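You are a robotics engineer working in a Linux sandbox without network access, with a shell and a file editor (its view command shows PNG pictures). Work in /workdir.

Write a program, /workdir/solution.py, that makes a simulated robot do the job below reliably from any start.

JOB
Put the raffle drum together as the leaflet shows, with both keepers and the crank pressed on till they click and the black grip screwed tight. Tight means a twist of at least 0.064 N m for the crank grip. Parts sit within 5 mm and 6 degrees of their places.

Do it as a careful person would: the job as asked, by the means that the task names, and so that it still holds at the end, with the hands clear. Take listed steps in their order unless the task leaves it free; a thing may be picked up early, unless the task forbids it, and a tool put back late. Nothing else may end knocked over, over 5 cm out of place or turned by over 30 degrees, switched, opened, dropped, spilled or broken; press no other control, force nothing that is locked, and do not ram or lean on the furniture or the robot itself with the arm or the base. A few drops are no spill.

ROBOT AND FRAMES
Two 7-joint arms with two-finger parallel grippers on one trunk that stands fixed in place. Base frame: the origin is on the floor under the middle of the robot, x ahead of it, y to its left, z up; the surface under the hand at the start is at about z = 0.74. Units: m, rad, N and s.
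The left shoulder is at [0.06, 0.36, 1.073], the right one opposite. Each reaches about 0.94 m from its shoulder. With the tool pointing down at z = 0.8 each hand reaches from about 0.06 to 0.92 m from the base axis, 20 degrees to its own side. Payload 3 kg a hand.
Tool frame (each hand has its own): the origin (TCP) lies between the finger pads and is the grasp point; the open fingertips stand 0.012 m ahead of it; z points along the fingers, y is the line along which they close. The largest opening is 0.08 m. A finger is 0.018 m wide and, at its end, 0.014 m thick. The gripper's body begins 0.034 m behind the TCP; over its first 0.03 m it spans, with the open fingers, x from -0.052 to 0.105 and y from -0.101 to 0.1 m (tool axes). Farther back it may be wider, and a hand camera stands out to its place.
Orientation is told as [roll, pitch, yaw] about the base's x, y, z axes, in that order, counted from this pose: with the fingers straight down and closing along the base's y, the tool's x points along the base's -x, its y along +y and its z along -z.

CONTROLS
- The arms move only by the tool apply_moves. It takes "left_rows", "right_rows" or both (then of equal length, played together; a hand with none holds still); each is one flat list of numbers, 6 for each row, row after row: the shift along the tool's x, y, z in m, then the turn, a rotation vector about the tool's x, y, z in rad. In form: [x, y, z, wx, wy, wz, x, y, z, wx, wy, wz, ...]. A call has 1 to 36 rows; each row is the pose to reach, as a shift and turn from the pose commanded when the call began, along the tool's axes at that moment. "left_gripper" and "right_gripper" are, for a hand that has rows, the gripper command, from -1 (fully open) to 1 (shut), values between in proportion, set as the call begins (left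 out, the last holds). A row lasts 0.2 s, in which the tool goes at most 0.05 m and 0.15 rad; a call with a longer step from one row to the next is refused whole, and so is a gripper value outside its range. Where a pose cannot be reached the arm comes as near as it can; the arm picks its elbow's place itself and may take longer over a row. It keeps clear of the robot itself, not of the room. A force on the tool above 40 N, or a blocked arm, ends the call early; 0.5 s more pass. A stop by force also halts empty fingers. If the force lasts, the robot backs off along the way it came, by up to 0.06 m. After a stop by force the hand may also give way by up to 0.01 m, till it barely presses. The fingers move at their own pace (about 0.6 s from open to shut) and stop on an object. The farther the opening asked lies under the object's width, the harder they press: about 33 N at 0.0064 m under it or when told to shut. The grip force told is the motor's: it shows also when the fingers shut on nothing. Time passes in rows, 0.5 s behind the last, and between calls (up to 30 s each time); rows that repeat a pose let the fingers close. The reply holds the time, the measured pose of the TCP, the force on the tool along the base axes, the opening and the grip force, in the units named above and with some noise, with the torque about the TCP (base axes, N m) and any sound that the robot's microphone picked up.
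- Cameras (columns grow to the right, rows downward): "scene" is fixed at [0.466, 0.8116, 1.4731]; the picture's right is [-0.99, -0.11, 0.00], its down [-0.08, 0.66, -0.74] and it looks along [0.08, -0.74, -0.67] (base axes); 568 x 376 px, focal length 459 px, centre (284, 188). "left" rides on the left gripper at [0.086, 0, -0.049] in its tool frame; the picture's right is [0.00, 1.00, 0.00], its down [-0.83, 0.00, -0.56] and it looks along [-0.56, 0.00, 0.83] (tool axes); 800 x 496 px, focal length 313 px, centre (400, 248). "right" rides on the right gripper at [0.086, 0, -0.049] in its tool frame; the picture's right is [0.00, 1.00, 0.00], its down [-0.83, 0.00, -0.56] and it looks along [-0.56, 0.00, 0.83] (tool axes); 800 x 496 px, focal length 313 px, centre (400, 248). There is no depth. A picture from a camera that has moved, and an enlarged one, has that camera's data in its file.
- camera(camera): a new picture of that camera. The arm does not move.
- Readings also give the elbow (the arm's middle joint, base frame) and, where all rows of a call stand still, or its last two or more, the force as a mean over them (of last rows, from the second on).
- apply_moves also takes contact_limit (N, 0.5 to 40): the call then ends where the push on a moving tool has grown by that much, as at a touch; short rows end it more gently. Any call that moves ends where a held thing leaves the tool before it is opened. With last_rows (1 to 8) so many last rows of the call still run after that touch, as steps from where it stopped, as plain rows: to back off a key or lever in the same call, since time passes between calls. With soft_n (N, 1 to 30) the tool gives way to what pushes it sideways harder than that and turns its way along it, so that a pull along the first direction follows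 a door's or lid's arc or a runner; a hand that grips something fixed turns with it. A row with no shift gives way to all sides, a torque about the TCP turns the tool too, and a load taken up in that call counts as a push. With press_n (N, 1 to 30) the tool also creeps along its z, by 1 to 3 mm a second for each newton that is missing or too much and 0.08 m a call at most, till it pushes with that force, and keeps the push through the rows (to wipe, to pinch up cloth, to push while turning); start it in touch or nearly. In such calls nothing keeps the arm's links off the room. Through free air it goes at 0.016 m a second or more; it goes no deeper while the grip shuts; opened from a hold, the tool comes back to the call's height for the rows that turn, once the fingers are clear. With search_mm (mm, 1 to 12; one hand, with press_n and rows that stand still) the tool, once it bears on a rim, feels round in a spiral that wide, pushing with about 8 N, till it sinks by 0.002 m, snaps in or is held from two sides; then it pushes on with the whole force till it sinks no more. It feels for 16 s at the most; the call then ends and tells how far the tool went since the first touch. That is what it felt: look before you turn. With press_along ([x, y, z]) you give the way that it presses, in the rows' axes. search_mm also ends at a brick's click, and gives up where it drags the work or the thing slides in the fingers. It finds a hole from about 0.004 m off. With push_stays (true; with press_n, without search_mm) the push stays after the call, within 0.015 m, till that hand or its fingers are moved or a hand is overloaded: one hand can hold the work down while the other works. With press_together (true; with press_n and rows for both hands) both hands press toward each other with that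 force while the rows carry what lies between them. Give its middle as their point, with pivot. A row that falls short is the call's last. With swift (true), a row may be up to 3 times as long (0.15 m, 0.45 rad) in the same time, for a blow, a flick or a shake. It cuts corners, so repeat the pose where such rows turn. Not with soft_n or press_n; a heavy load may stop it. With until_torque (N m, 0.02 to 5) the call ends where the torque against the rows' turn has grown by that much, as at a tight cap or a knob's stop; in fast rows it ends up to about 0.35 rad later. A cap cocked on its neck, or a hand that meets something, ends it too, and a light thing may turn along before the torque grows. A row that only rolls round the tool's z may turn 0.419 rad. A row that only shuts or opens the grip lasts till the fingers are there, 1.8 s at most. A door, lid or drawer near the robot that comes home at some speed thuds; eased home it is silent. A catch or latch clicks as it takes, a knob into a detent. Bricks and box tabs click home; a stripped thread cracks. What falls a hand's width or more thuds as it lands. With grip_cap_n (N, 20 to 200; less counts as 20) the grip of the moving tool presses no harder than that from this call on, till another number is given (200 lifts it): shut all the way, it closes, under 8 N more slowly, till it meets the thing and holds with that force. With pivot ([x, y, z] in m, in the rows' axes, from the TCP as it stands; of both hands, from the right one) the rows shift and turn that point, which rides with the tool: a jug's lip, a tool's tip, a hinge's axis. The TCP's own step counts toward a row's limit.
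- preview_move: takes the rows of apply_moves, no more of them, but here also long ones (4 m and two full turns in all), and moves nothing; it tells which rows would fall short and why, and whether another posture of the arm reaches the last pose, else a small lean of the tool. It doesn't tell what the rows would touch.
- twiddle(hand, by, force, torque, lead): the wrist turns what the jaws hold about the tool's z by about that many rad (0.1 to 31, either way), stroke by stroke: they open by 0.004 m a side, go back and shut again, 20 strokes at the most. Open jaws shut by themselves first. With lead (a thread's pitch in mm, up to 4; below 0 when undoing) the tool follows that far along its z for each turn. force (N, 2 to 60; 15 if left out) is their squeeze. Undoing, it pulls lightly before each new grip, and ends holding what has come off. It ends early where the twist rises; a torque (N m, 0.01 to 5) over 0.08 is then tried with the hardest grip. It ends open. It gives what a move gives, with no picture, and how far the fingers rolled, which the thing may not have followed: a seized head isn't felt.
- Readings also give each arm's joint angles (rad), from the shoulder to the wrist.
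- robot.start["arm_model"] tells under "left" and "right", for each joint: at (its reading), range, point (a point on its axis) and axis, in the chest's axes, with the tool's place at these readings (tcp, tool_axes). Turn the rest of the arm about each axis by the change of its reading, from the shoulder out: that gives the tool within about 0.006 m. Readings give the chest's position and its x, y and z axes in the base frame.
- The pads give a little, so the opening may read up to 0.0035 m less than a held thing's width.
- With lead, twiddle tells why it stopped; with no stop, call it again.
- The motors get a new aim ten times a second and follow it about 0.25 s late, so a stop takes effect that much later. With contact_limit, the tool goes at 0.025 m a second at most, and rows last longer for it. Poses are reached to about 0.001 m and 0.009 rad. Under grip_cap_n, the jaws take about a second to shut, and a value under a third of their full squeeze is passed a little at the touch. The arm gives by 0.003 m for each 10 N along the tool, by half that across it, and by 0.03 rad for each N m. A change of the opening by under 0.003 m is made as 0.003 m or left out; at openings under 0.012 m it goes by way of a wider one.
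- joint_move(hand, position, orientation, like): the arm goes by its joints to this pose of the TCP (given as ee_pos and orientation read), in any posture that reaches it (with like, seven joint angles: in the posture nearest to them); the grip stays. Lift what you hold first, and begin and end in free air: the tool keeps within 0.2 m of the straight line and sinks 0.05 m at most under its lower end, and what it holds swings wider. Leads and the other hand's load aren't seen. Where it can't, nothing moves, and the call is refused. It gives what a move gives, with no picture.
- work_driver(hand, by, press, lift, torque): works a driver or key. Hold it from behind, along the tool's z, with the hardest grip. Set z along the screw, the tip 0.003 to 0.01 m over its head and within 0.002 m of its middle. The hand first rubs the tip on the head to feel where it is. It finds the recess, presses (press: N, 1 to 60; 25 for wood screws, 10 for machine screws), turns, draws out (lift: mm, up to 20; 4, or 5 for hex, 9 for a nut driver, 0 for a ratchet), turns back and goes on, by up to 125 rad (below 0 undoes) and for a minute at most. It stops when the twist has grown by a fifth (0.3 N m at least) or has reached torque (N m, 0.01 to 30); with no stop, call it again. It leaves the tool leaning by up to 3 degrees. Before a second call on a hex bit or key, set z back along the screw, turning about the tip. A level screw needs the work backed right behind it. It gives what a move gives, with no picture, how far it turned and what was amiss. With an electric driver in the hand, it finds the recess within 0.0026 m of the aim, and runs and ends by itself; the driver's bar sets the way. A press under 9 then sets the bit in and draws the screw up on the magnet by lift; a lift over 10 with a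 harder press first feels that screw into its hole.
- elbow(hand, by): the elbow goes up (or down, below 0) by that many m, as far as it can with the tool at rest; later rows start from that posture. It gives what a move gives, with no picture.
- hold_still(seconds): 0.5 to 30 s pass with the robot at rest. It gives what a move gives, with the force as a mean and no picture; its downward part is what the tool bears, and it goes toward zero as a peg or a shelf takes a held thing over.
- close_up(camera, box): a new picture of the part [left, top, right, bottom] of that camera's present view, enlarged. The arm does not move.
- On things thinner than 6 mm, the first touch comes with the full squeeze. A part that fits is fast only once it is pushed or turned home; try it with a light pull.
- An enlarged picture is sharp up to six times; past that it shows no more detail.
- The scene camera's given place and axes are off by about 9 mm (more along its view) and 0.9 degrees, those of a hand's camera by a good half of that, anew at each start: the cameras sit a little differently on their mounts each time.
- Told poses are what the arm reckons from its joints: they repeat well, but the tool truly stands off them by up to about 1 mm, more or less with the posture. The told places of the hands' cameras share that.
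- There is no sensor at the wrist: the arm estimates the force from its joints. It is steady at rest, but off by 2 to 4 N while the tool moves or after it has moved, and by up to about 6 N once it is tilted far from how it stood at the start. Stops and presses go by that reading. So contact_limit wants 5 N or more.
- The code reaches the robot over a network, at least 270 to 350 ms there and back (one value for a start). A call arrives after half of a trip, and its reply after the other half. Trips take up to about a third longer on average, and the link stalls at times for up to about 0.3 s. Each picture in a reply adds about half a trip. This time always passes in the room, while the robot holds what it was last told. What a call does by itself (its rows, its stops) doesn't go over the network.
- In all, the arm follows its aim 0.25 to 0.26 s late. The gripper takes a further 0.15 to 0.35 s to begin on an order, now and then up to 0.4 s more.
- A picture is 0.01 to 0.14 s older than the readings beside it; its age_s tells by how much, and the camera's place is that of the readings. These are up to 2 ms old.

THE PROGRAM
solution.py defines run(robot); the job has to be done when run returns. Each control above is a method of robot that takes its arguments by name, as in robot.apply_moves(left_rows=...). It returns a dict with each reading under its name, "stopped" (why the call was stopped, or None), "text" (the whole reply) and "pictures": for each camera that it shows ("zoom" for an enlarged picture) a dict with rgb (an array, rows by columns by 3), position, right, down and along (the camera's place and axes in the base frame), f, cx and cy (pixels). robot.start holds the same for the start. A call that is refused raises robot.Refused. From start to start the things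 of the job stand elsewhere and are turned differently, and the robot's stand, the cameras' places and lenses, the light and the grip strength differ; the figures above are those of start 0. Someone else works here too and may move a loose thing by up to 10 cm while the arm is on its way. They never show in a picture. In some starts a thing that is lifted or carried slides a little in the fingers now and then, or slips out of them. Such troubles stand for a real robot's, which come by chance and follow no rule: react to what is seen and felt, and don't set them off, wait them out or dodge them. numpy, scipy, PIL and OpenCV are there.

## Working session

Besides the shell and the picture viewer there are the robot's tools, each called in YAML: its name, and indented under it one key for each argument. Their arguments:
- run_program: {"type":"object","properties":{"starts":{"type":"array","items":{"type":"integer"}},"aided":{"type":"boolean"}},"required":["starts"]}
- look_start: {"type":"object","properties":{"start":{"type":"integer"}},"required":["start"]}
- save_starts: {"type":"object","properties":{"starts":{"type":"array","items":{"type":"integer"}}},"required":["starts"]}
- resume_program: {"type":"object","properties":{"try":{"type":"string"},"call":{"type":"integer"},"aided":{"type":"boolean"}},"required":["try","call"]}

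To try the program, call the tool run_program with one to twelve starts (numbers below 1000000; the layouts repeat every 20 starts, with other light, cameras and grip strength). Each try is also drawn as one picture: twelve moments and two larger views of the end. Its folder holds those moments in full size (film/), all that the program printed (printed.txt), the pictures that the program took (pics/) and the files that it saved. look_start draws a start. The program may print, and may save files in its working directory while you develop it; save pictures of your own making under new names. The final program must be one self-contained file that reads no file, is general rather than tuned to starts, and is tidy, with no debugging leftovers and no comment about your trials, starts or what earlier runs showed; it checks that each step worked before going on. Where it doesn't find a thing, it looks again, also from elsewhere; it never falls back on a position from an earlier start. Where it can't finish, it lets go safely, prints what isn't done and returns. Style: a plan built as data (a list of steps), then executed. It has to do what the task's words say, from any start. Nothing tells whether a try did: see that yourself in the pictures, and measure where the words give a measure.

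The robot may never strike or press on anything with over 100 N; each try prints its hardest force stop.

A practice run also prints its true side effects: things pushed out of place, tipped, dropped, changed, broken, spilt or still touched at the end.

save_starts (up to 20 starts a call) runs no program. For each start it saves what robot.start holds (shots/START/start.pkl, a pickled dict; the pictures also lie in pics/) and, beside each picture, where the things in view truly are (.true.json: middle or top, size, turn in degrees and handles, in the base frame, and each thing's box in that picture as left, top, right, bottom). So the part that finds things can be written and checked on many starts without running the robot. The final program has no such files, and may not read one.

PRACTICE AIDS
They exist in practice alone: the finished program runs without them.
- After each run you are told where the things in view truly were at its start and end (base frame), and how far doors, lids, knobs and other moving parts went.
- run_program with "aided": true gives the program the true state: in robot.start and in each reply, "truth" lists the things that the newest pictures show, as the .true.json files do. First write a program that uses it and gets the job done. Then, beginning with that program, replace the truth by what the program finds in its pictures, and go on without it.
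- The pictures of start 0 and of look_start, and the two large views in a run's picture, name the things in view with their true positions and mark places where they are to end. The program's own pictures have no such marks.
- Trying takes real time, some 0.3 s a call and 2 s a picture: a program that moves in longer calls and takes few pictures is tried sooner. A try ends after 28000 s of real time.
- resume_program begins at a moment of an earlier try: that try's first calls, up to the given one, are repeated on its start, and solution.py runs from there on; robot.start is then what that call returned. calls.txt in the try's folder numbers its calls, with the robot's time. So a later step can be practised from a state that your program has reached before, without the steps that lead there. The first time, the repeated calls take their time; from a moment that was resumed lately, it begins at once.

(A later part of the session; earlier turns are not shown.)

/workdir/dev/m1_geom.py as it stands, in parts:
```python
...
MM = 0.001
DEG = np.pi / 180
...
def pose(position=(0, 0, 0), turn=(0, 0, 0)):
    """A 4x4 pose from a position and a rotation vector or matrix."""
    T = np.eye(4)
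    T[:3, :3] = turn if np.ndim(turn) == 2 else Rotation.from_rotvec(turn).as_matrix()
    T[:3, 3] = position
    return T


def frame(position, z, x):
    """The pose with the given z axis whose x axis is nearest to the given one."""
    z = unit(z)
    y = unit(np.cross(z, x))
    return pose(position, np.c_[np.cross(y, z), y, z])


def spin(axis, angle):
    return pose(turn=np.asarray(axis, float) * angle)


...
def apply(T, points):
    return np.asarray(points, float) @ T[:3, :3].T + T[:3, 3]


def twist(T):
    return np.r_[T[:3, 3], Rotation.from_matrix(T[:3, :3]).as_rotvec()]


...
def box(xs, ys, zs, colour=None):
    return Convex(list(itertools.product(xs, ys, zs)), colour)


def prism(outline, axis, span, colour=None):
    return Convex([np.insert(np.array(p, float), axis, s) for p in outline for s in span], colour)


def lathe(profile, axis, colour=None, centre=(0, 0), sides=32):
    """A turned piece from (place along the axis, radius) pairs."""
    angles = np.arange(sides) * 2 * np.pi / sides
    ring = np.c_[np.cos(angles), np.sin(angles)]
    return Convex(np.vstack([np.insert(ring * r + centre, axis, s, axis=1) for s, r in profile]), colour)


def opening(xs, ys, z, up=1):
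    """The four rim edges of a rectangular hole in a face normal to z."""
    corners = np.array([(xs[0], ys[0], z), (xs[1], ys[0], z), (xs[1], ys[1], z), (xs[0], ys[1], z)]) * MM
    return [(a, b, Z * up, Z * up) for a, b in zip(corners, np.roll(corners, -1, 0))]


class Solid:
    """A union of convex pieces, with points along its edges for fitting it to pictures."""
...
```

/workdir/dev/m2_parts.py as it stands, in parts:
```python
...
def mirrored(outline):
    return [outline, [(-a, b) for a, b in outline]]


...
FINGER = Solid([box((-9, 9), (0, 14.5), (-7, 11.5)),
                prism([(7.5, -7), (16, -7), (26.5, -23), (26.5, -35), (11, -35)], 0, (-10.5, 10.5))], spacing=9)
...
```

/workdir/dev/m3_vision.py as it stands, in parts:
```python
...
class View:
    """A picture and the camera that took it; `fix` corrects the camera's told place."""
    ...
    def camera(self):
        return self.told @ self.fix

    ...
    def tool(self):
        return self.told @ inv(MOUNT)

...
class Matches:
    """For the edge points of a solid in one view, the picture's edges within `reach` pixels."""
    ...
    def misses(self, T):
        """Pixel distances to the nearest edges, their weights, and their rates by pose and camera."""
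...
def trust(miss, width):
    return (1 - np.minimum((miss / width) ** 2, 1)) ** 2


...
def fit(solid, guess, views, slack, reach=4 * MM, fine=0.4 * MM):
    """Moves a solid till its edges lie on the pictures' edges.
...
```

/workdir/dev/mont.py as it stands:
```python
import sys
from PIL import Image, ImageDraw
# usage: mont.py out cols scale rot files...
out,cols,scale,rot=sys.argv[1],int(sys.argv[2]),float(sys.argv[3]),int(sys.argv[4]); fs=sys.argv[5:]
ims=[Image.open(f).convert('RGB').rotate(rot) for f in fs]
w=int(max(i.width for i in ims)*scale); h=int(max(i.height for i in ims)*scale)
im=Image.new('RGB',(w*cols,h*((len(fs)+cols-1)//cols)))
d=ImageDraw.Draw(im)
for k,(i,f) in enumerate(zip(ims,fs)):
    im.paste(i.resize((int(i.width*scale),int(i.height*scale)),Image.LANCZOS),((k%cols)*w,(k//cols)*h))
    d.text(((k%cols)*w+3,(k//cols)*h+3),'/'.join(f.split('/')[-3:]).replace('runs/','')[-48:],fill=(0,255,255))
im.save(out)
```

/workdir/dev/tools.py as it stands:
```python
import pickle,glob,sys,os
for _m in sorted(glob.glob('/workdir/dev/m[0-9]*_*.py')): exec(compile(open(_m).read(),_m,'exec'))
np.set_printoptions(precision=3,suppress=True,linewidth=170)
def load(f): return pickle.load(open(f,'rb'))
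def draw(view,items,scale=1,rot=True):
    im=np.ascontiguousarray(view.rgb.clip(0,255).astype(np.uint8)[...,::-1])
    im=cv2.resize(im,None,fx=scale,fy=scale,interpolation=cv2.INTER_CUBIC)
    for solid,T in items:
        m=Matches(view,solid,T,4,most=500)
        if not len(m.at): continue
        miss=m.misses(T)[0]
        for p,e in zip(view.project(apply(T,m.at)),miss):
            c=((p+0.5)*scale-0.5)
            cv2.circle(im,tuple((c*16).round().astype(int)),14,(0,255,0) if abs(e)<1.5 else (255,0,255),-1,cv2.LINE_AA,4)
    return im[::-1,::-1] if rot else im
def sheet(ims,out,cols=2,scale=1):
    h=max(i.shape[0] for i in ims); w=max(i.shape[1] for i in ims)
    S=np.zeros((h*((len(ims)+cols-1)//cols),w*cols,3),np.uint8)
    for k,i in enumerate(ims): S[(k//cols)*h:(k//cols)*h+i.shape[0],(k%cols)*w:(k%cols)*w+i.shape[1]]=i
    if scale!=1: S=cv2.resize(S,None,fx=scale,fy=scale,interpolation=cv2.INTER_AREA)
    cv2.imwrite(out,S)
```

```bash
cd /workdir && grep -n -i -B2 -A2 "force\|stop" runs/010_start1/log.txt | cut -c1-260; grep -c refused runs/010_start1/log.txt; ls runs/010_start1/*.png | wc -l; python3 dev/mont.py pics/a.png 7 0.28 180 $(ls runs/010_start1/*.png | grep -v film)
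```

```text
1:130.9 left still {'left_gripper': -1.0} [ 1.2  -0.3  -0.1  -2.01  0.01  2.  ] F [-1.1, 0.7, -1.3] w 0.0799  ['stops so far: 1, the hardest at 43 N']
2:132.4 right still {'right_gripper': -1.0} [ 0.1  0.   0.   6.  -7.   1. ] F [0.4, -0.8, 0.4] w 0.0799  ['stops so far: 1, the hardest at 43 N']
3:134.3 left go [-0.88  0.2   0.16  3.47  1.84  1.93] F [-2.0, 0.2, -0.9] w 0.0799  ['stops so far: 1, the hardest at 43 N']
4:138.9 left go [-0.28 -0.09  0.54  3.59 -1.29  1.64] F [-0.3, -0.6, -0.6] w 0.0799  ['stops so far: 1, the hardest at 43 N']
5:146.0 left go [ 0.54  0.03  0.14 -0.21 -3.3   4.95] F [-0.9, 2.1, -0.4] w 0.0799  ['stops so far: 1, the hardest at 43 N']
6:153.5 left go [-0.05  0.2  -0.4   0.65  3.7  -3.77] F [1.5, 0.7, -1.0] w 0.0799  ['stops so far: 1, the hardest at 43 N']
7-   posture [ 0.47 -0.4  -0.21  2.86  2.67 -0.38 -2.47] [ 0.55 -0.41 -0.27  2.86  2.6  -0.39 -2.37]
8:158.4 left go [-0.35 -0.21  0.08 -0.56  3.44 -2.12] F [-1.0, 0.0, -1.3] w 0.0799  ['stops so far: 1, the hardest at 43 N']
9:161.4 left go [ 0.2  -0.64 -0.59  0.81  3.44  3.09] F [-0.8, 0.7, -1.3] w 0.0799  ['stops so far: 1, the hardest at 43 N']
10:167.8 left go [-0.2  0.  -0.1 -3.  -2.   2. ] F [-1.0, 0.6, 0.2] w 0.0799  ['stops so far: 1, the hardest at 43 N']
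11:170.0 left go [ 0.19 -0.3   0.04 -4.48 -0.15 -1.93] F [-1.7, 0.1, -1.3] w 0.0799  ['stops so far: 1, the hardest at 43 N']
12:174.4 left go [-0.24  0.24  0.21 -1.75  3.7   0.7 ] F [-0.8, -0.6, 0.0] w 0.0799  ['stops so far: 1, the hardest at 43 N']
13:180.4 left go [ 0.02 -0.06  0.54  0.09 -1.29  0.25] F [-1.8, 0.2, -1.1] w 0.0799  ['stops so far: 1, the hardest at 43 N']
14:184.7 left go [ 0.39  0.2   0.51 -1.36 -3.29 -3.76] F [0.4, -0.4, 0.0] w 0.0799  ['stops so far: 1, the hardest at 43 N']
15:191.3 left go [-0.15  0.    0.02 -1.32  1.44 -5.02] F [-0.7, 1.1, 0.2] w 0.0799  ['stops so far: 1, the hardest at 43 N']
16:194.4 left go [-0.01 -0.14 -0.01  3.05  0.44  0.19] F [-0.9, 0.0, -1.0] w 0.0799  ['stops so far: 1, the hardest at 43 N']
17-   posture [ 0.63  0.07  0.09  2.31 -0.03  1.02 -3.19] [ 0.57  0.07  0.15  2.31 -0.04  1.02 -3.18]
18:200.4 left go [ 0.1  0.3 -0.3 -2.  -0.   2. ] F [-0.4, -0.4, -0.7] w 0.0799  ['stops so far: 1, the hardest at 43 N']
19:202.9 right go [-0.65 -0.5  -0.3  -3.3  -3.16  4.82] F [1.3, -2.5, 2.6] w 0.0799  ['stops so far: 1, the hardest at 43 N']
20-   posture [0.45 0.04 0.22 2.32 0.18 1.01 0.55] [0.38 0.04 0.29 2.32 0.18 1.   0.56]
21:207.4 right go [-0.03 -0.1  -0.29  1.23 -0.3  -2.13] F [-0.1, -0.6, 0.4] w 0.0799  ['stops so far: 1, the hardest at 43 N']
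22:213.3 right go [-0.41  0.35 -0.58  0.43  3.71  1.19] F [0.8, -1.1, 2.3] w 0.0799  ['stops so far: 1, the hardest at 43 N']
23:218.7 right go [ 0.06  0.2  -0.11  2.68 -5.29  1.89] F [0.1, -1.6, 2.2] w 0.0799  ['stops so far: 1, the hardest at 43 N']
24:226.3 right go [-0.18 -0.07 -0.38  0.71  3.44  2.71] F [-0.4, -2.5, 0.3] w 0.0799  ['stops so far: 1, the hardest at 43 N']
25-   posture [ 0.49  0.12  0.31  2.21 -0.04  1.08 -3.11] [ 0.57  0.11  0.22  2.21 -0.02  1.07 -3.11]
26:229.4 right go [-0.38 -0.28 -0.33  3.84 -1.55  6.96] F [0.8, -1.5, 0.8] w 0.0799  ['stops so far: 1, the hardest at 43 N']
27:233.7 right go [ 0.7 -0.2 -0.2 -4.   0.  -0. ] F [0.1, -0.2, 1.3] w 0.0799  ['stops so far: 1, the hardest at 43 N']
28:236.3 right go [-0.47  0.2   0.17 -3.78 -2.16  2.89] F [-0.3, -2.6, 0.8] w 0.0799  ['stops so far: 1, the hardest at 43 N']
29:240.5 right go [ 0.05 -0.33  0.42 -0.4   1.7   4.46] F [-0.1, -0.8, 0.6] w 0.0799  ['stops so far: 1, the hardest at 43 N']
30:246.3 right go [-0.44 -0.03 -0.15  1.41 -1.3  -1.63] F [0.9, -1.5, 2.7] w 0.0799  ['stops so far: 1, the hardest at 43 N']
31-   posture [ 0.1  -0.05 -0.05  2.54  0.57  0.65 -1.81] [ 0.01 -0.04  0.04  2.54  0.58  0.65 -1.81]
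32:251.3 right go [ 0.5  -0.   -0.06 -4.68  1.71 -1.88] F [-0.1, -1.7, 1.5] w 0.0799  ['stops so far: 1, the hardest at 43 N']
33:258.4 right go [-0.03 -0.28 -0.11 -0.82  0.44 -3.09] F [-0.3, -1.9, 0.6] w 0.0799  ['stops so far: 1, the hardest at 43 N']
34:261.5 right go [ 0.38  0.21  0.09  1.34 -3.56  5.02] F [0.0, -1.2, 1.6] w 0.0799  ['stops so far: 1, the hardest at 43 N']
35-   posture [-0.04  0.16  0.15  2.2   0.22  0.95 -2.39] [-0.1   0.17  0.21  2.2   0.21  0.95 -2.38]
36:266.4 right go [-0.  -0.3  0.2 -3.   0.  -2. ] F [0.2, -1.2, 1.4] w 0.0799  ['stops so far: 1, the hardest at 43 N']
37:269.0 left go [-0.34 -0.3  -0.26 -2.26 -0.16  0.96] F [-2.1, -0.5, -0.5] w 0.0799  ['stops so far: 1, the hardest at 43 N']
38-   posture [-0.    0.16  0.12  1.95  0.01  1.3   0.11] [0.06 0.16 0.06 1.95 0.02 1.3  0.1 ]
39:274.5 left go [-0.2  -0.67 -0.4  -2.77  1.71 -2.13] F [0.2, -1.5, -1.0] w 0.0799  ['stops so far: 1, the hardest at 43 N']
40-   posture [-0.04 -0.14 -0.12  2.42  0.42  0.9  -1.83] [-0.09 -0.14 -0.07  2.42  0.43  0.9  -1.83]
41:281.6 left go [ 0.42 -0.03 -0.09 -3.89 -0.3   3.07] F [-0.5, 0.1, -0.6] w 0.0799  ['stops so far: 1, the hardest at 43 N']
42:286.3 left go [-0.35  0.1  -0.03 -0.32  1.7   1.88] F [0.1, 0.5, -0.8] w 0.0799  ['stops so far: 1, the hardest at 43 N']
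43:292.4 left go [-0.5   0.35  0.19  1.23 -1.56  4.64] F [-1.9, -0.5, -0.2] w 0.0799  ['stops so far: 1, the hardest at 43 N']
44:296.7 left go [ 0.31  0.42 -0.34  3.81  3.44  3.08] F [-1.8, 0.9, 0.2] w 0.0799  ['stops so far: 1, the hardest at 43 N']
45:304.1 left go [-0.1  0.2 -0.1  3.  -2.   2. ] F [-0.8, 0.5, -1.1] w 0.0799  ['stops so far: 1, the hardest at 43 N']
46:306.9 left go [ 0.14 -0.4   0.28 -5.04 -2.17  3.86] F [-2.2, -0.4, -1.5] w 0.0799  ['stops so far: 1, the hardest at 43 N']
47:311.1 left go [-0.2   0.32  0.13 -0.77 -1.29 -2.13] F [-0.5, -0.7, 0.7] w 0.0799  ['stops so far: 1, the hardest at 43 N']
48:316.8 left go [ 0.24 -0.06  0.61  1.41 -3.3  -1.63] F [-0.6, 0.5, -0.8] w 0.0799  ['stops so far: 1, the hardest at 43 N']
49:321.5 left go [ 0.04  0.1   0.47 -2.   -3.29 -0.  ] F [0.6, 0.3, 0.5] w 0.0799  ['stops so far: 1, the hardest at 43 N']
50:327.3 left go [ 0.08 -0.64 -0.38 -0.56 -1.56 -2.12] F [-1.2, -1.6, -1.0] w 0.0799  ['stops so far: 1, the hardest at 43 N']
51-   posture [ 0.31  0.21  0.14  1.92  0.24  1.11 -2.03] [ 0.26  0.21  0.2   1.93  0.23  1.11 -2.02]
52:330.5 left go [ 0.01 -0.35  0.46 -2.46  0.44 -1.75] F [-2.4, 0.4, -1.1] w 0.0799  ['stops so far: 1, the hardest at 43 N']
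53:336.6 left go [ 0.5 -0.2 -0.3 -3.   2.  -3. ] F [-0.3, -0.2, -0.5] w 0.0799  ['stops so far: 1, the hardest at 43 N']
0
49
```

View /workdir/pics/a.png

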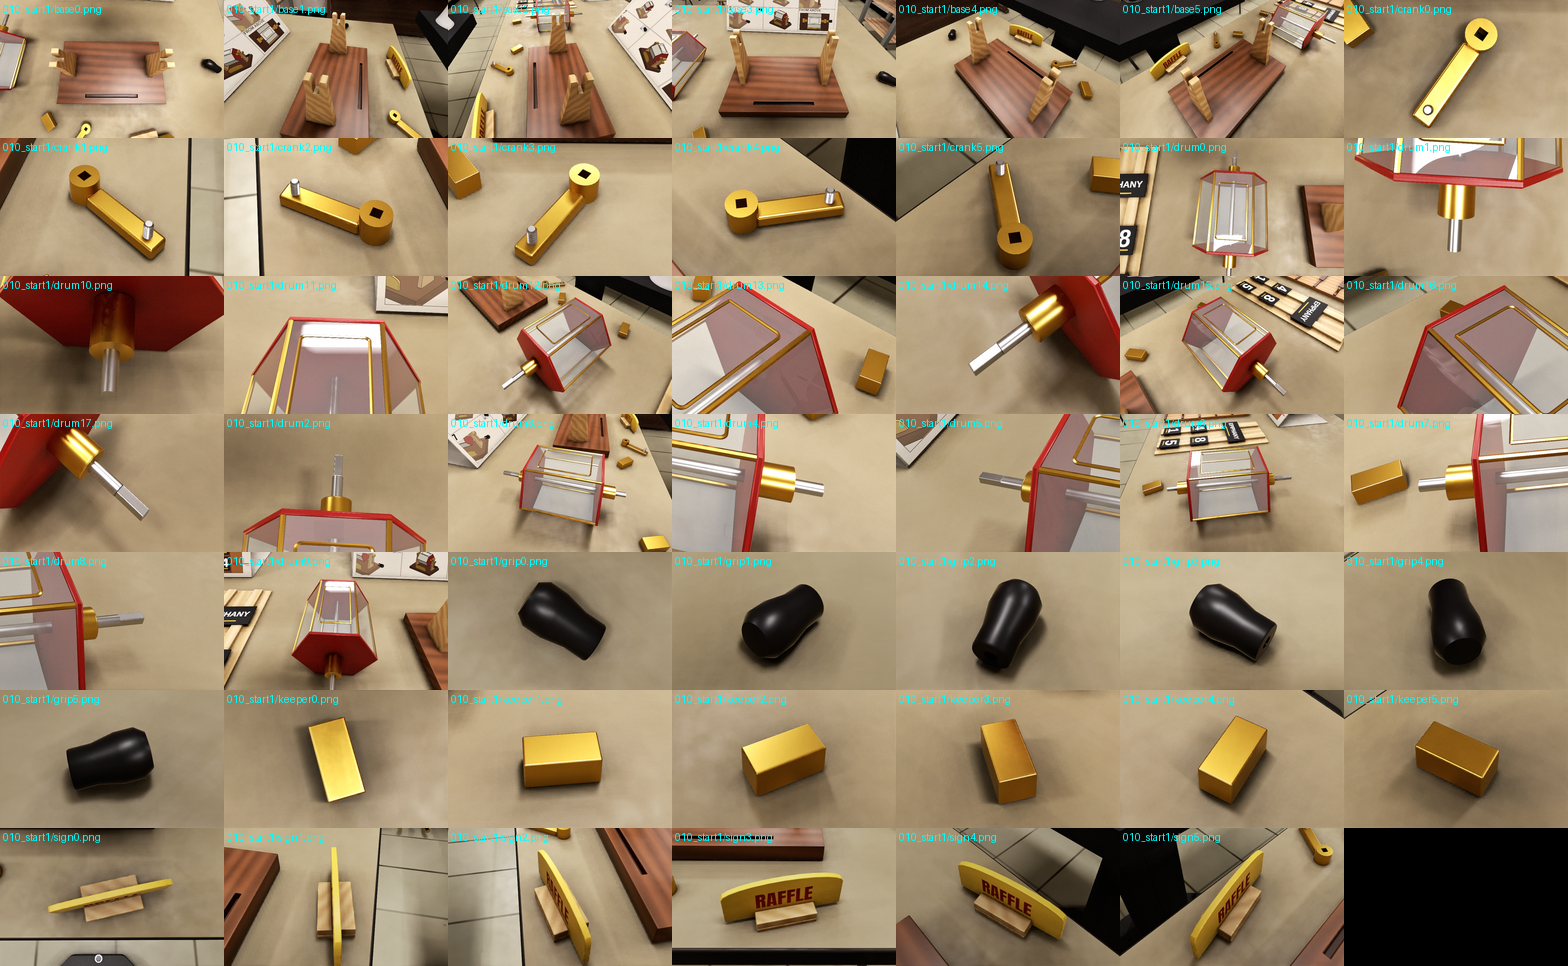

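```bash
cd /workdir && paste runs/009_start1/calls.txt <(head -69 runs/010_start1/calls.txt) | awk '{print $1,$2,$4,$6,$6-$2}' | tr '\n' ';' ; cat runs/010_start1/printed.txt | head; ls runs/010_start1/film
```

```text
1 0.2 camera 0.2 0;2 1.3 close_up 1.3 0;3 1.9 close_up 1.9 0;4 2.5 camera 2.5 0;5 3.5 close_up 3.5 0;6 4.0 close_up 4.0 0;7 6.3 joint_move 6.3 0;8 8.3 joint_move 8.3 0;9 8.7 close_up 8.7 0;10 10.3 apply_moves 10.3 0;11 11.6 apply_moves 11.6 0;12 12.7 apply_moves 12.7 0;13 13.7 apply_moves 13.7 0;14 14.8 apply_moves 14.8 0;15 16.8 apply_moves 16.8 0;16 18.4 apply_moves 18.4 0;17 18.8 camera 18.8 0;18 22.8 joint_move 22.1 -0.7;19 26.0 joint_move 25.3 -0.7;20 28.5 joint_move 27.9 -0.6;21 30.0 apply_moves 29.6 -0.4;22 30.4 camera 30.0 -0.4;23 31.8 apply_moves 31.5 -0.3;24 33.8 apply_moves 32.9 -0.9;25 35.3 apply_moves 34.5 -0.8;26 36.8 apply_moves 35.7 -1.1;27 41.6 joint_move 40.6 -1;28 43.1 joint_move 42.1 -1;29 43.5 camera 42.5 -1;30 44.8 apply_moves 43.8 -1;31 45.2 close_up 44.2 -1;32 48.6 apply_moves 47.9 -0.7;33 51.5 apply_moves 50.8 -0.7;34 51.9 close_up 51.2 -0.7;35 54.0 apply_moves 53.3 -0.7;36 55.5 apply_moves 54.8 -0.7;37 58.2 joint_move 57.5 -0.7;38 60.5 joint_move 59.8 -0.7;39 60.9 close_up 60.2 -0.7;40 62.4 apply_moves 61.6 -0.8;41 63.5 apply_moves 62.7 -0.8;42 64.5 apply_moves 63.8 -0.7;43 65.7 apply_moves 64.9 -0.8;44 66.9 apply_moves 66.4 -0.5;45 68.9 apply_moves 68.3 -0.6;46 70.5 apply_moves 70.0 -0.5;47 71.0 camera 70.5 -0.5;48 74.6 joint_move 73.4 -1.2;49 77.5 joint_move 76.3 -1.2;50 80.2 joint_move 78.9 -1.3;51 81.2 apply_moves 80.0 -1.2;52 81.6 camera 80.4 -1.2;53 83.1 apply_moves 82.0 -1.1;54 84.4 apply_moves 83.5 -0.9;55 85.9 apply_moves 85.0 -0.9;56 87.2 apply_moves 86.3 -0.9;57 92.1 joint_move 91.2 -0.9;58 94.0 joint_move 93.0 -1;59 94.4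 camera 93.4 -1;60 95.8 apply_moves 94.8 -1;61 96.2 close_up 95.2 -1;62 115.3 apply_moves 114.2 -1.1;63 118.2 apply_moves 117.1 -1.1;64 118.6 close_up 117.5 -1.1;65 121.5 apply_moves 120.3 -1.2;66 124.4 apply_moves 123.3 -1.1;67 126.3 apply_moves 125.3 -1;68 127.6 apply_moves 126.5 -1.1;69 130.6 joint_move 129.4 -1.2;00_0s.png
01_17s.png
02_33s.png
03_53s.png
04_70s.png
05_91s.png
06_139s.png
07_168s.png
08_203s.png
09_240s.png
10_292s.png
11_337s.png
```

```bash
cd /workdir
cat > dev/t_dim.py <<'E'
exec(open('/workdir/dev/tools.py').read())
from scipy.spatial import cKDTree
def vw(f):
    p=load(f); v=View(p,p['fix']); w=p['width']/2
    v.screens=[(FINGER,v.tool@spin(Z,a)@pose((0,w,0))) for a in (0,np.pi)]; return v
def dimfit(make,p0,T,views,slack,out=None,widths=(2,1.5,1,0.7,0.5,0.4,0.3,0.3),reach=4*MM,prior=1.0):
    names=list(p0); p=np.array([p0[n] for n in names],float); pin=p.copy(); n=len(p)
    mk=lambda p: make(**dict(zip(names,p)))
    T=fit(mk(p),T,views,slack,reach,1*MM).T
    for w in widths:
        S=mk(p); trees=[cKDTree(mk(p+0.004*np.eye(n)[i]).at) for i in range(n)]
        N=n+6+3*len(views); H=np.diag(np.r_[np.ones(n)/(prior*MM)**2,1/np.square(slack),np.ones(3*len(views))/(0.3*MM)**2]); g=np.zeros(N)
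        tot=[]
        for k,v in enumerate(views):
            if not hasattr(v,'off'): v.off=np.zeros(3)
            g[n+6+3*k:n+9+3*k]+=v.off/(0.3*MM)**2
            wp=max(2,w*MM*v.f/np.linalg.norm(apply(T,S.centre)-v.camera[:3,3]))
            m=Matches(v,S,T,int(wp+2),most=900)
            if not len(m.at): continue
            miss,wt,J,Jc=m.misses(T); tot+=list(np.abs(miss)<0.75*wp)
            A=np.zeros((len(miss),N)); A[:,n:n+6]=J; A[:,n+6+3*k:n+9+3*k]=Jc[:,:3]
            for i,t in enumerate(trees):
                d,j=t.query(m.at); D=(t.data[j]-m.at)/(0.004*MM); D[d>0.03*MM]=0
                A[:,i]=np.sum(D*J[:,:3],1)
            wt=wt*trust(miss,wp*1.2)/(1+0.3*wp)**2
            H+=A.T@(A*wt[:,None]); g+=A.T@(miss*wt)
        s=-np.linalg.solve(H,g); p+=s[:n]/MM; T=T@pose(s[n:n+3],s[n+3:n+6])
        for k,v in enumerate(views): d=s[n+6+3*k:n+9+3*k]; v.fix=v.fix@pose(d); v.off+=d
    print({a:round(float(b),2) for a,b in zip(names,p)},'score',np.mean(tot).round(2),'T',twist(T),'off',np.abs([v.off for v in views]).max(0)*1000)
    if out: sheet([draw(v,[(mk(p),T)]) for v in views[:6]],out,3,0.66)
    return p,T
D='/workdir/runs/010_start1/'
if __name__=='__main__':
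  w=sys.argv[1:]
  if 'k' in w:
    dimfit(lambda a,b,h:Solid([box((-a,a),(-b,b),(0,h))]),dict(a=9,b=18,h=16),pose((0.388,0.351,0.74),Z*-74*DEG),[vw(D+f'keeper{i}.pkl') for i in range(6)],[.01,.01,.002,.001,.001,.1])
  if 'c' in w:
    def crank(R,H,s,aw,a0,a1,L,d,r,top):
        return Solid([lathe([(0,R),(H,R)],2),box((-aw,aw),(-L,-7),(a0,a1)),lathe([(a1,r),(top-0.8,r),(top,r-0.8)],2,centre=(0,-d))],opening((-s,s),(-s,s),H))
    for yaw in (144,-36):
        dimfit(crank,dict(R=10,H=16,s=3.2,aw=7,a0=0.5,a1=9,L=64,d=58,r=3,top=20),pose((0.371,0.095,0.74),Z*(yaw+90)*DEG)@pose((0,0.027,0)),[vw(D+f'crank{i}.pkl') for i in range(6)],[.01,.01,.002,.001,.001,.1],'pics/a.png' if yaw==144 else None)
  if 'd' in w:
    def drum(F,L,t,hr,hl,ar,e0,e1,s,e2):
        hexa=[(F/np.cos(30*DEG)*np.cos(a),F/np.cos(30*DEG)*np.sin(a)) for a in np.arange(6)*60*DEG]
        inner=np.array(hexa)*0.975
        return Solid([prism(hexa,0,(-L,t-L)),prism(hexa,0,(L-t,L)),prism(inner,0,(t-L,L-t)),lathe([(-hl,hr),(-L,hr)],0),lathe([(L,hr),(hl,hr)],0),lathe([(-e0,ar),(-hl,ar)],0),lathe([(hl,ar),(e1,ar)],0),box((e1,e2),(-s,s),(-s,s))],spacing=1.5)
    dimfit(drum,dict(F=55,L=63,t=4,hr=11,hl=84,ar=4,e0=102,e1=105,s=3,e2=121),pose((0.546,0.296,0.795),Z*-3*DEG)@pose((-0.0095,0,0)),[vw(D+f'drum{i}.pkl') for i in (0,1,2,3,14,17,4,5,6,7,8,9,10,12,15)],[.01,.01,.002,.001,.001,.1],'pics/b.png',widths=(3,3,2,1.5,1,0.7,0.5,0.4),prior=3)
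E
python3 dev/t_dim.py k c d
```

```text
{'a': 8.61, 'b': 17.75, 'h': 16.76} score 0.88 T [ 0.388  0.351  0.739 -0.002  0.002 -1.295] off [0.253 0.22  0.296]
{'R': 10.02, 'H': 18.04, 's': 3.28, 'aw': 6.15, 'a0': -0.05, 'a1': 8.89, 'L': 63.57, 'd': 57.22, 'r': 3.02, 'top': 20.44} score 0.75 T [ 0.392  0.079  0.74   0.001  0.    -2.19 ] off [0.177 0.228 0.271]
{'R': 9.43, 'H': 16.94, 's': 3.43, 'aw': 6.14, 'a0': 0.84, 'a1': 11.44, 'L': 63.61, 'd': 58.84, 'r': 3.79, 'top': 22.34} score 0.41 T [ 0.35   0.11   0.737  0.002 -0.001  0.94 ] off [0.488 0.454 0.241]
{'F': 54.6, 'L': 61.86, 't': 3.87, 'hr': 10.98, 'hl': 83.27, 'ar': 3.97, 'e0': 101.34, 'e1': 105.13, 's': 2.79, 'e2': 121.74} score 0.75 T [ 0.535  0.297  0.795  0.001 -0.    -0.053] off [0.405 0.437 0.325]
```

View /workdir/pics/a.png

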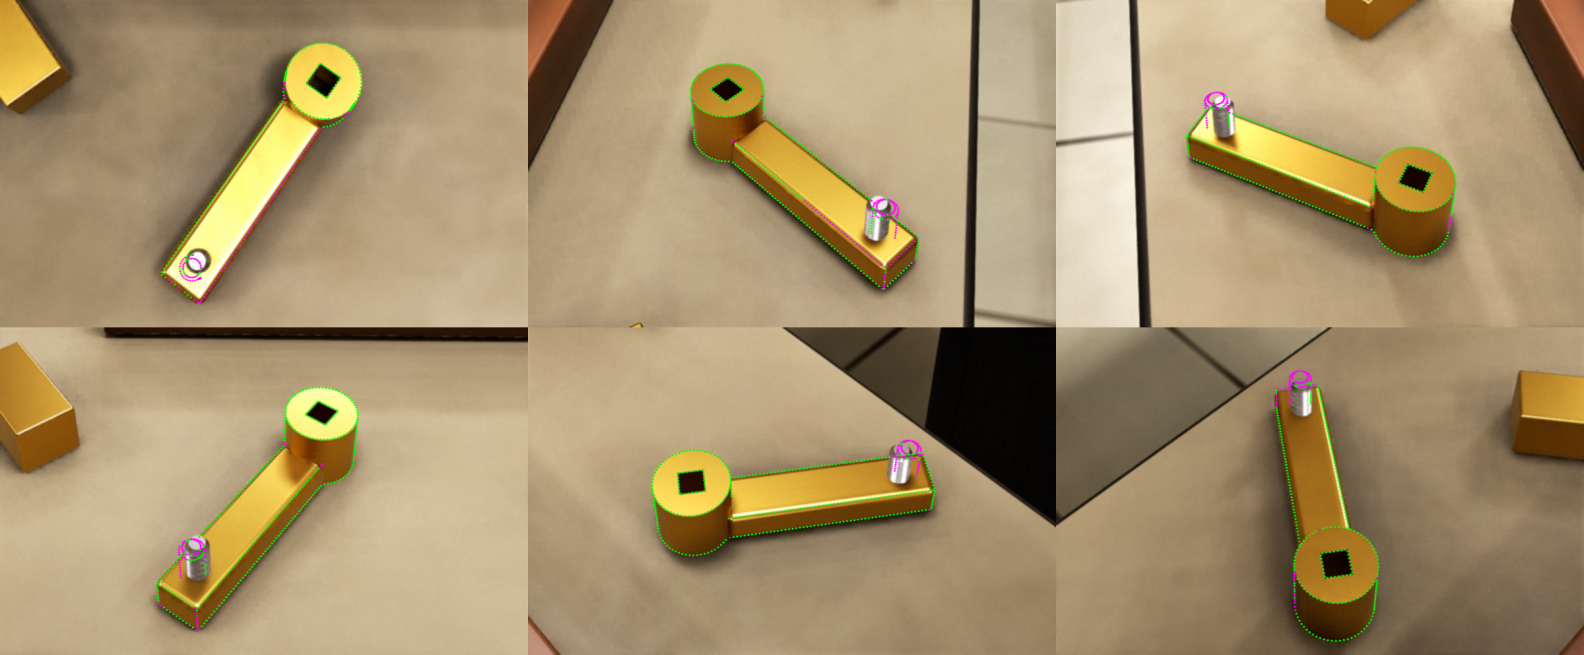

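View /workdir/pics/b.png

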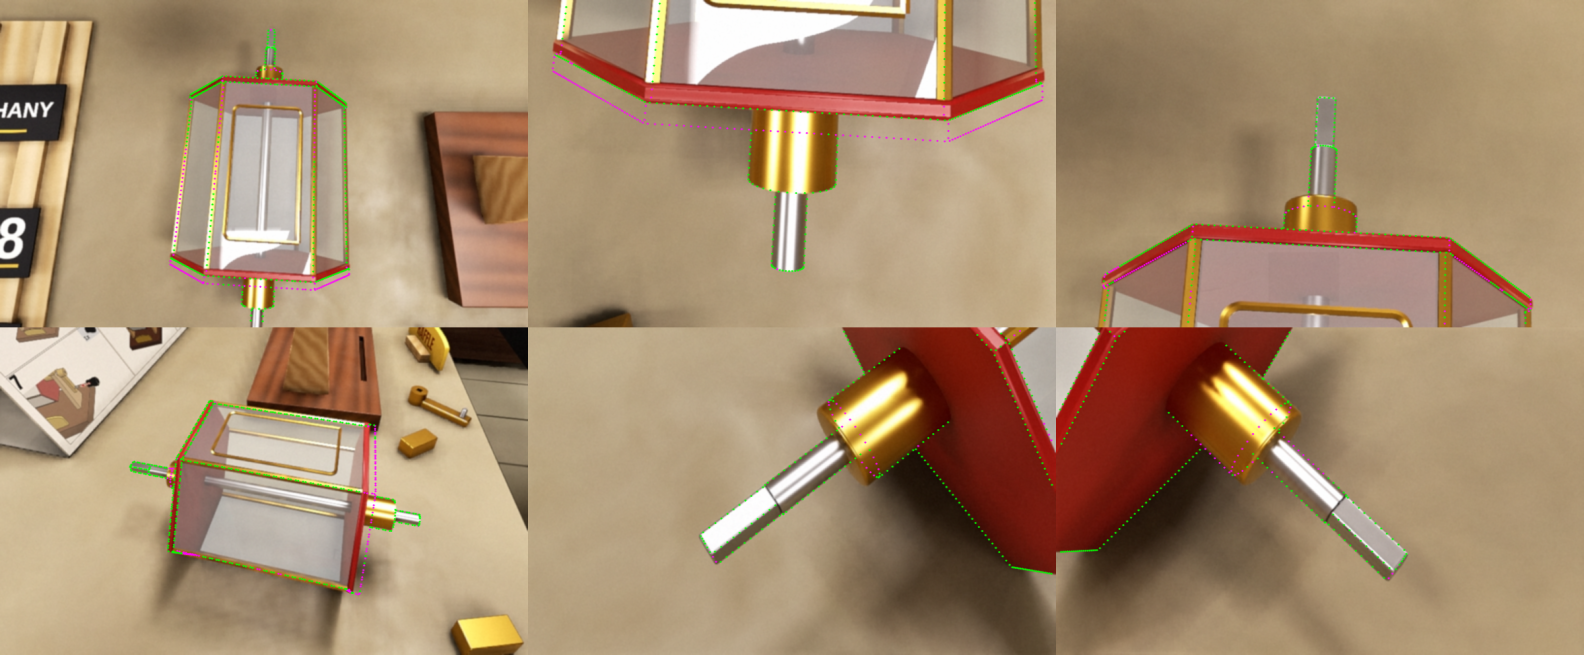

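```bash
cd /workdir && python3 - <<'E'
s=open('dev/t_dim.py').read()
s=s.replace("dict(R=10,H=16,s=3.2,aw=7,a0=0.5,a1=9,L=64,d=58,r=3,top=20)","dict(R=10,H=18,s=3.2,aw=6.5,a0=0.1,a1=9,L=64,d=55,r=3,top=20)").replace("for yaw in (144,-36)","for yaw in (144,)")
s=s.replace("dict(F=55,L=63,t=4,hr=11,hl=84,ar=4,e0=102,e1=105,s=3,e2=121)","dict(F=55,L=60,t=4,hr=11,hl=85,ar=4,e0=103,e1=103,s=2.8,e2=120)").replace("-0.0095,0,0","-0.0085,0,0").replace("widths=(3,3,2,1.5,1,0.7,0.5,0.4),prior=3","reach=2*MM")
s+='''
  if 'g' in w:
    zs=[0,1,5,10,15,20,25,30,35,40]
    def grip(**k):
        r=[k[f'r{z}'] for z in zs]; z=list(zs); z[-1]=k['L']; z[-2]=k['c']
        return Solid([lathe([(z[i],r[i]),(z[i+1],r[i+1])],2,sides=48) for i in range(len(z)-1)])
    r0=dict(zip([f'r{z}' for z in zs],[8.5,9,9.3,9.8,10.5,11.3,12.2,12.5,12,9]),L=40,c=35)
    for yaw in (165,345):
        u=np.array([np.cos(yaw*DEG),np.sin(yaw*DEG),0.1])
        dimfit(grip,r0,frame((0.53,-0.238,0.7515),u,Z)@pose((0,0,-0.02)),[vw(D+f'grip{i}.pkl') for i in range(6)],[.002,.01,.01,.3,.05,.001],'pics/a.png' if yaw==165 else 'pics/c.png')
  if 's' in w:
    xs=[0,15,30,42,51,57,60]
    def sign(t,W,a,b,h,**k):
        top=[(x*W/60*s,k[f'h{x}']) for x in xs for s in (-1,1)]
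        return Solid([prism(top+[(-W,5),(W,5)],1,(-t,t)),box((-a,a),(-b,b),(0,h))])
    dimfit(sign,dict(t=3,W=60,a=30,b=18,h=14,**{f'h{x}':v for x,v in zip(xs,[51,50.6,49.4,47.5,45.3,42.7,39])}),pose((0.364,-0.052,0.74),Z*-78*DEG),[vw(D+f'sign{i}.pkl') for i in range(6)],[.01,.01,.002,.001,.001,.1],'pics/b.png')
  if 'p' in w:
    def stand(a,b,h,x,y,t,w0,w1,z1,top,s,c,cz):
        P=[prism([(y+u,h+v) for u,v in o],0,(k*x-t,k*x+t)) for k in (-1,1) for o in [[(-w0,0),(w0,0),(w1,z1),(-w1,z1)],*mirrored([(s,z1),(w1,z1),(w1,top),(c,top),(s,cz)])]]
        return Solid(P+[box((-a,a),(-b,b),(0,h))],spacing=1.5)
    dimfit(stand,dict(a=125,b=75,h=26,x=92,y=10,t=6,w0=27,w1=15,z1=96,top=124,s=4.5,c=6.8,cz=120),pose((0.518,0.022,0.74),Z*-90*DEG),[vw(D+f'base{i}.pkl') for i in range(6)],[.01,.01,.002,.001,.001,.1])
'''
open('dev/t_dim.py','w').write(s)
E
python3 dev/t_dim.py c d g s p; python3 -c "
import json
d=json.load(open('shots/1/pics/000_right.true.json')); print([t for t in (d if isinstance(d,list) else d['things']) if 'grip' in t['name']])"
```

```text
{'R': 10.02, 'H': 18.03, 's': 3.28, 'aw': 6.16, 'a0': -0.03, 'a1': 8.91, 'L': 63.57, 'd': 55.13, 'r': 2.88, 'top': 19.96} score 0.9 T [ 0.392  0.079  0.74   0.001 -0.    -2.19 ] off [0.164 0.213 0.211]
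{'F': 54.57, 'L': 59.94, 't': 3.95, 'hr': 10.94, 'hl': 85.05, 'ar': 3.99, 'e0': 103.25, 'e1': 103.21, 's': 2.79, 'e2': 119.87} score 0.89 T [ 0.537  0.296  0.795  0.001  0.    -0.053] off [0.357 0.434 0.276]
{'r0': 8.01, 'r1': 9.24, 'r5': 8.67, 'r10': 9.88, 'r15': 10.28, 'r20': 11.1, 'r25': 12.95, 'r30': 12.61, 'r35': 12.35, 'r40': 7.59, 'L': 39.23, 'c': 34.93} score 0.16 T [ 0.548 -0.245  0.752 -0.257 -1.484 -0.266] off [0.155 0.199 0.059]
{'r0': 9.46, 'r1': 9.87, 'r5': 9.08, 'r10': 9.97, 'r15': 11.27, 'r20': 11.1, 'r25': 12.13, 'r30': 12.0, 'r35': 12.75, 'r40': 8.93, 'L': 39.76, 'c': 35.38} score 0.18 T [ 0.508 -0.234  0.748  2.053 -0.176  2.192] off [0.177 0.286 0.08 ]
{'t': 2.91, 'W': 60.24, 'a': 30.05, 'b': 17.99, 'h': 13.3, 'h0': 50.88, 'h15': 50.41, 'h30': 49.0, 'h42': 46.89, 'h51': 44.2, 'h57': 41.36, 'h60': 37.57} score 0.96 T [ 0.364 -0.052  0.739 -0.    -0.001 -1.35 ] off [0.278 0.604 0.413]
{'a': 124.95, 'b': 75.0, 'h': 23.67, 'x': 92.29, 'y': 10.42, 't': 5.88, 'w0': 26.88, 'w1': 14.83, 'z1': 95.86, 'top': 124.25, 's': 4.65, 'c': 7.04, 'cz': 119.79} score 0.96 T [ 0.518  0.023  0.742  0.002 -0.    -1.574] off [0.277 0.382 0.496]
[{'name': 'crank grip', 'centre': [0.534, -0.241, 0.752], 'size': [0.025, 0.025, 0.04], 'yaw': -127.0, 'tilt': 84, 'foot_top_z': [0.737, 0.767], 'box': [490, 150, 532, 188]}]
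```

```bash
cd /workdir && python3 - <<'E'
s=open('dev/t_dim.py').read()
s=s.replace("    for yaw in (165,345):\n","    V=[vw(D+f'grip{i}.pkl') for i in range(2)]; S0=grip(**r0)\n    for yaw in [max(range(0,360,20),key=lambda y:fit(S0,frame((0.53,-0.238,0.7515),[np.cos(y*DEG),np.sin(y*DEG),0.1],Z)@pose((0,0,-0.02)),V,[.002,.01,.01,.3,.05,.001]).score)]:\n")
open('dev/t_dim.py','w').write(s)
E
python3 dev/t_dim.py g
```

```text
{'r0': 9.5, 'r1': 9.94, 'r5': 9.96, 'r10': 9.84, 'r15': 10.45, 'r20': 11.63, 'r25': 12.52, 'r30': 12.44, 'r35': 12.52, 'r40': 9.07, 'L': 39.35, 'c': 34.26} score 0.97 T [ 0.519 -0.255  0.748 -1.492 -0.805 -1.702] off [0.281 0.425 0.252]
```

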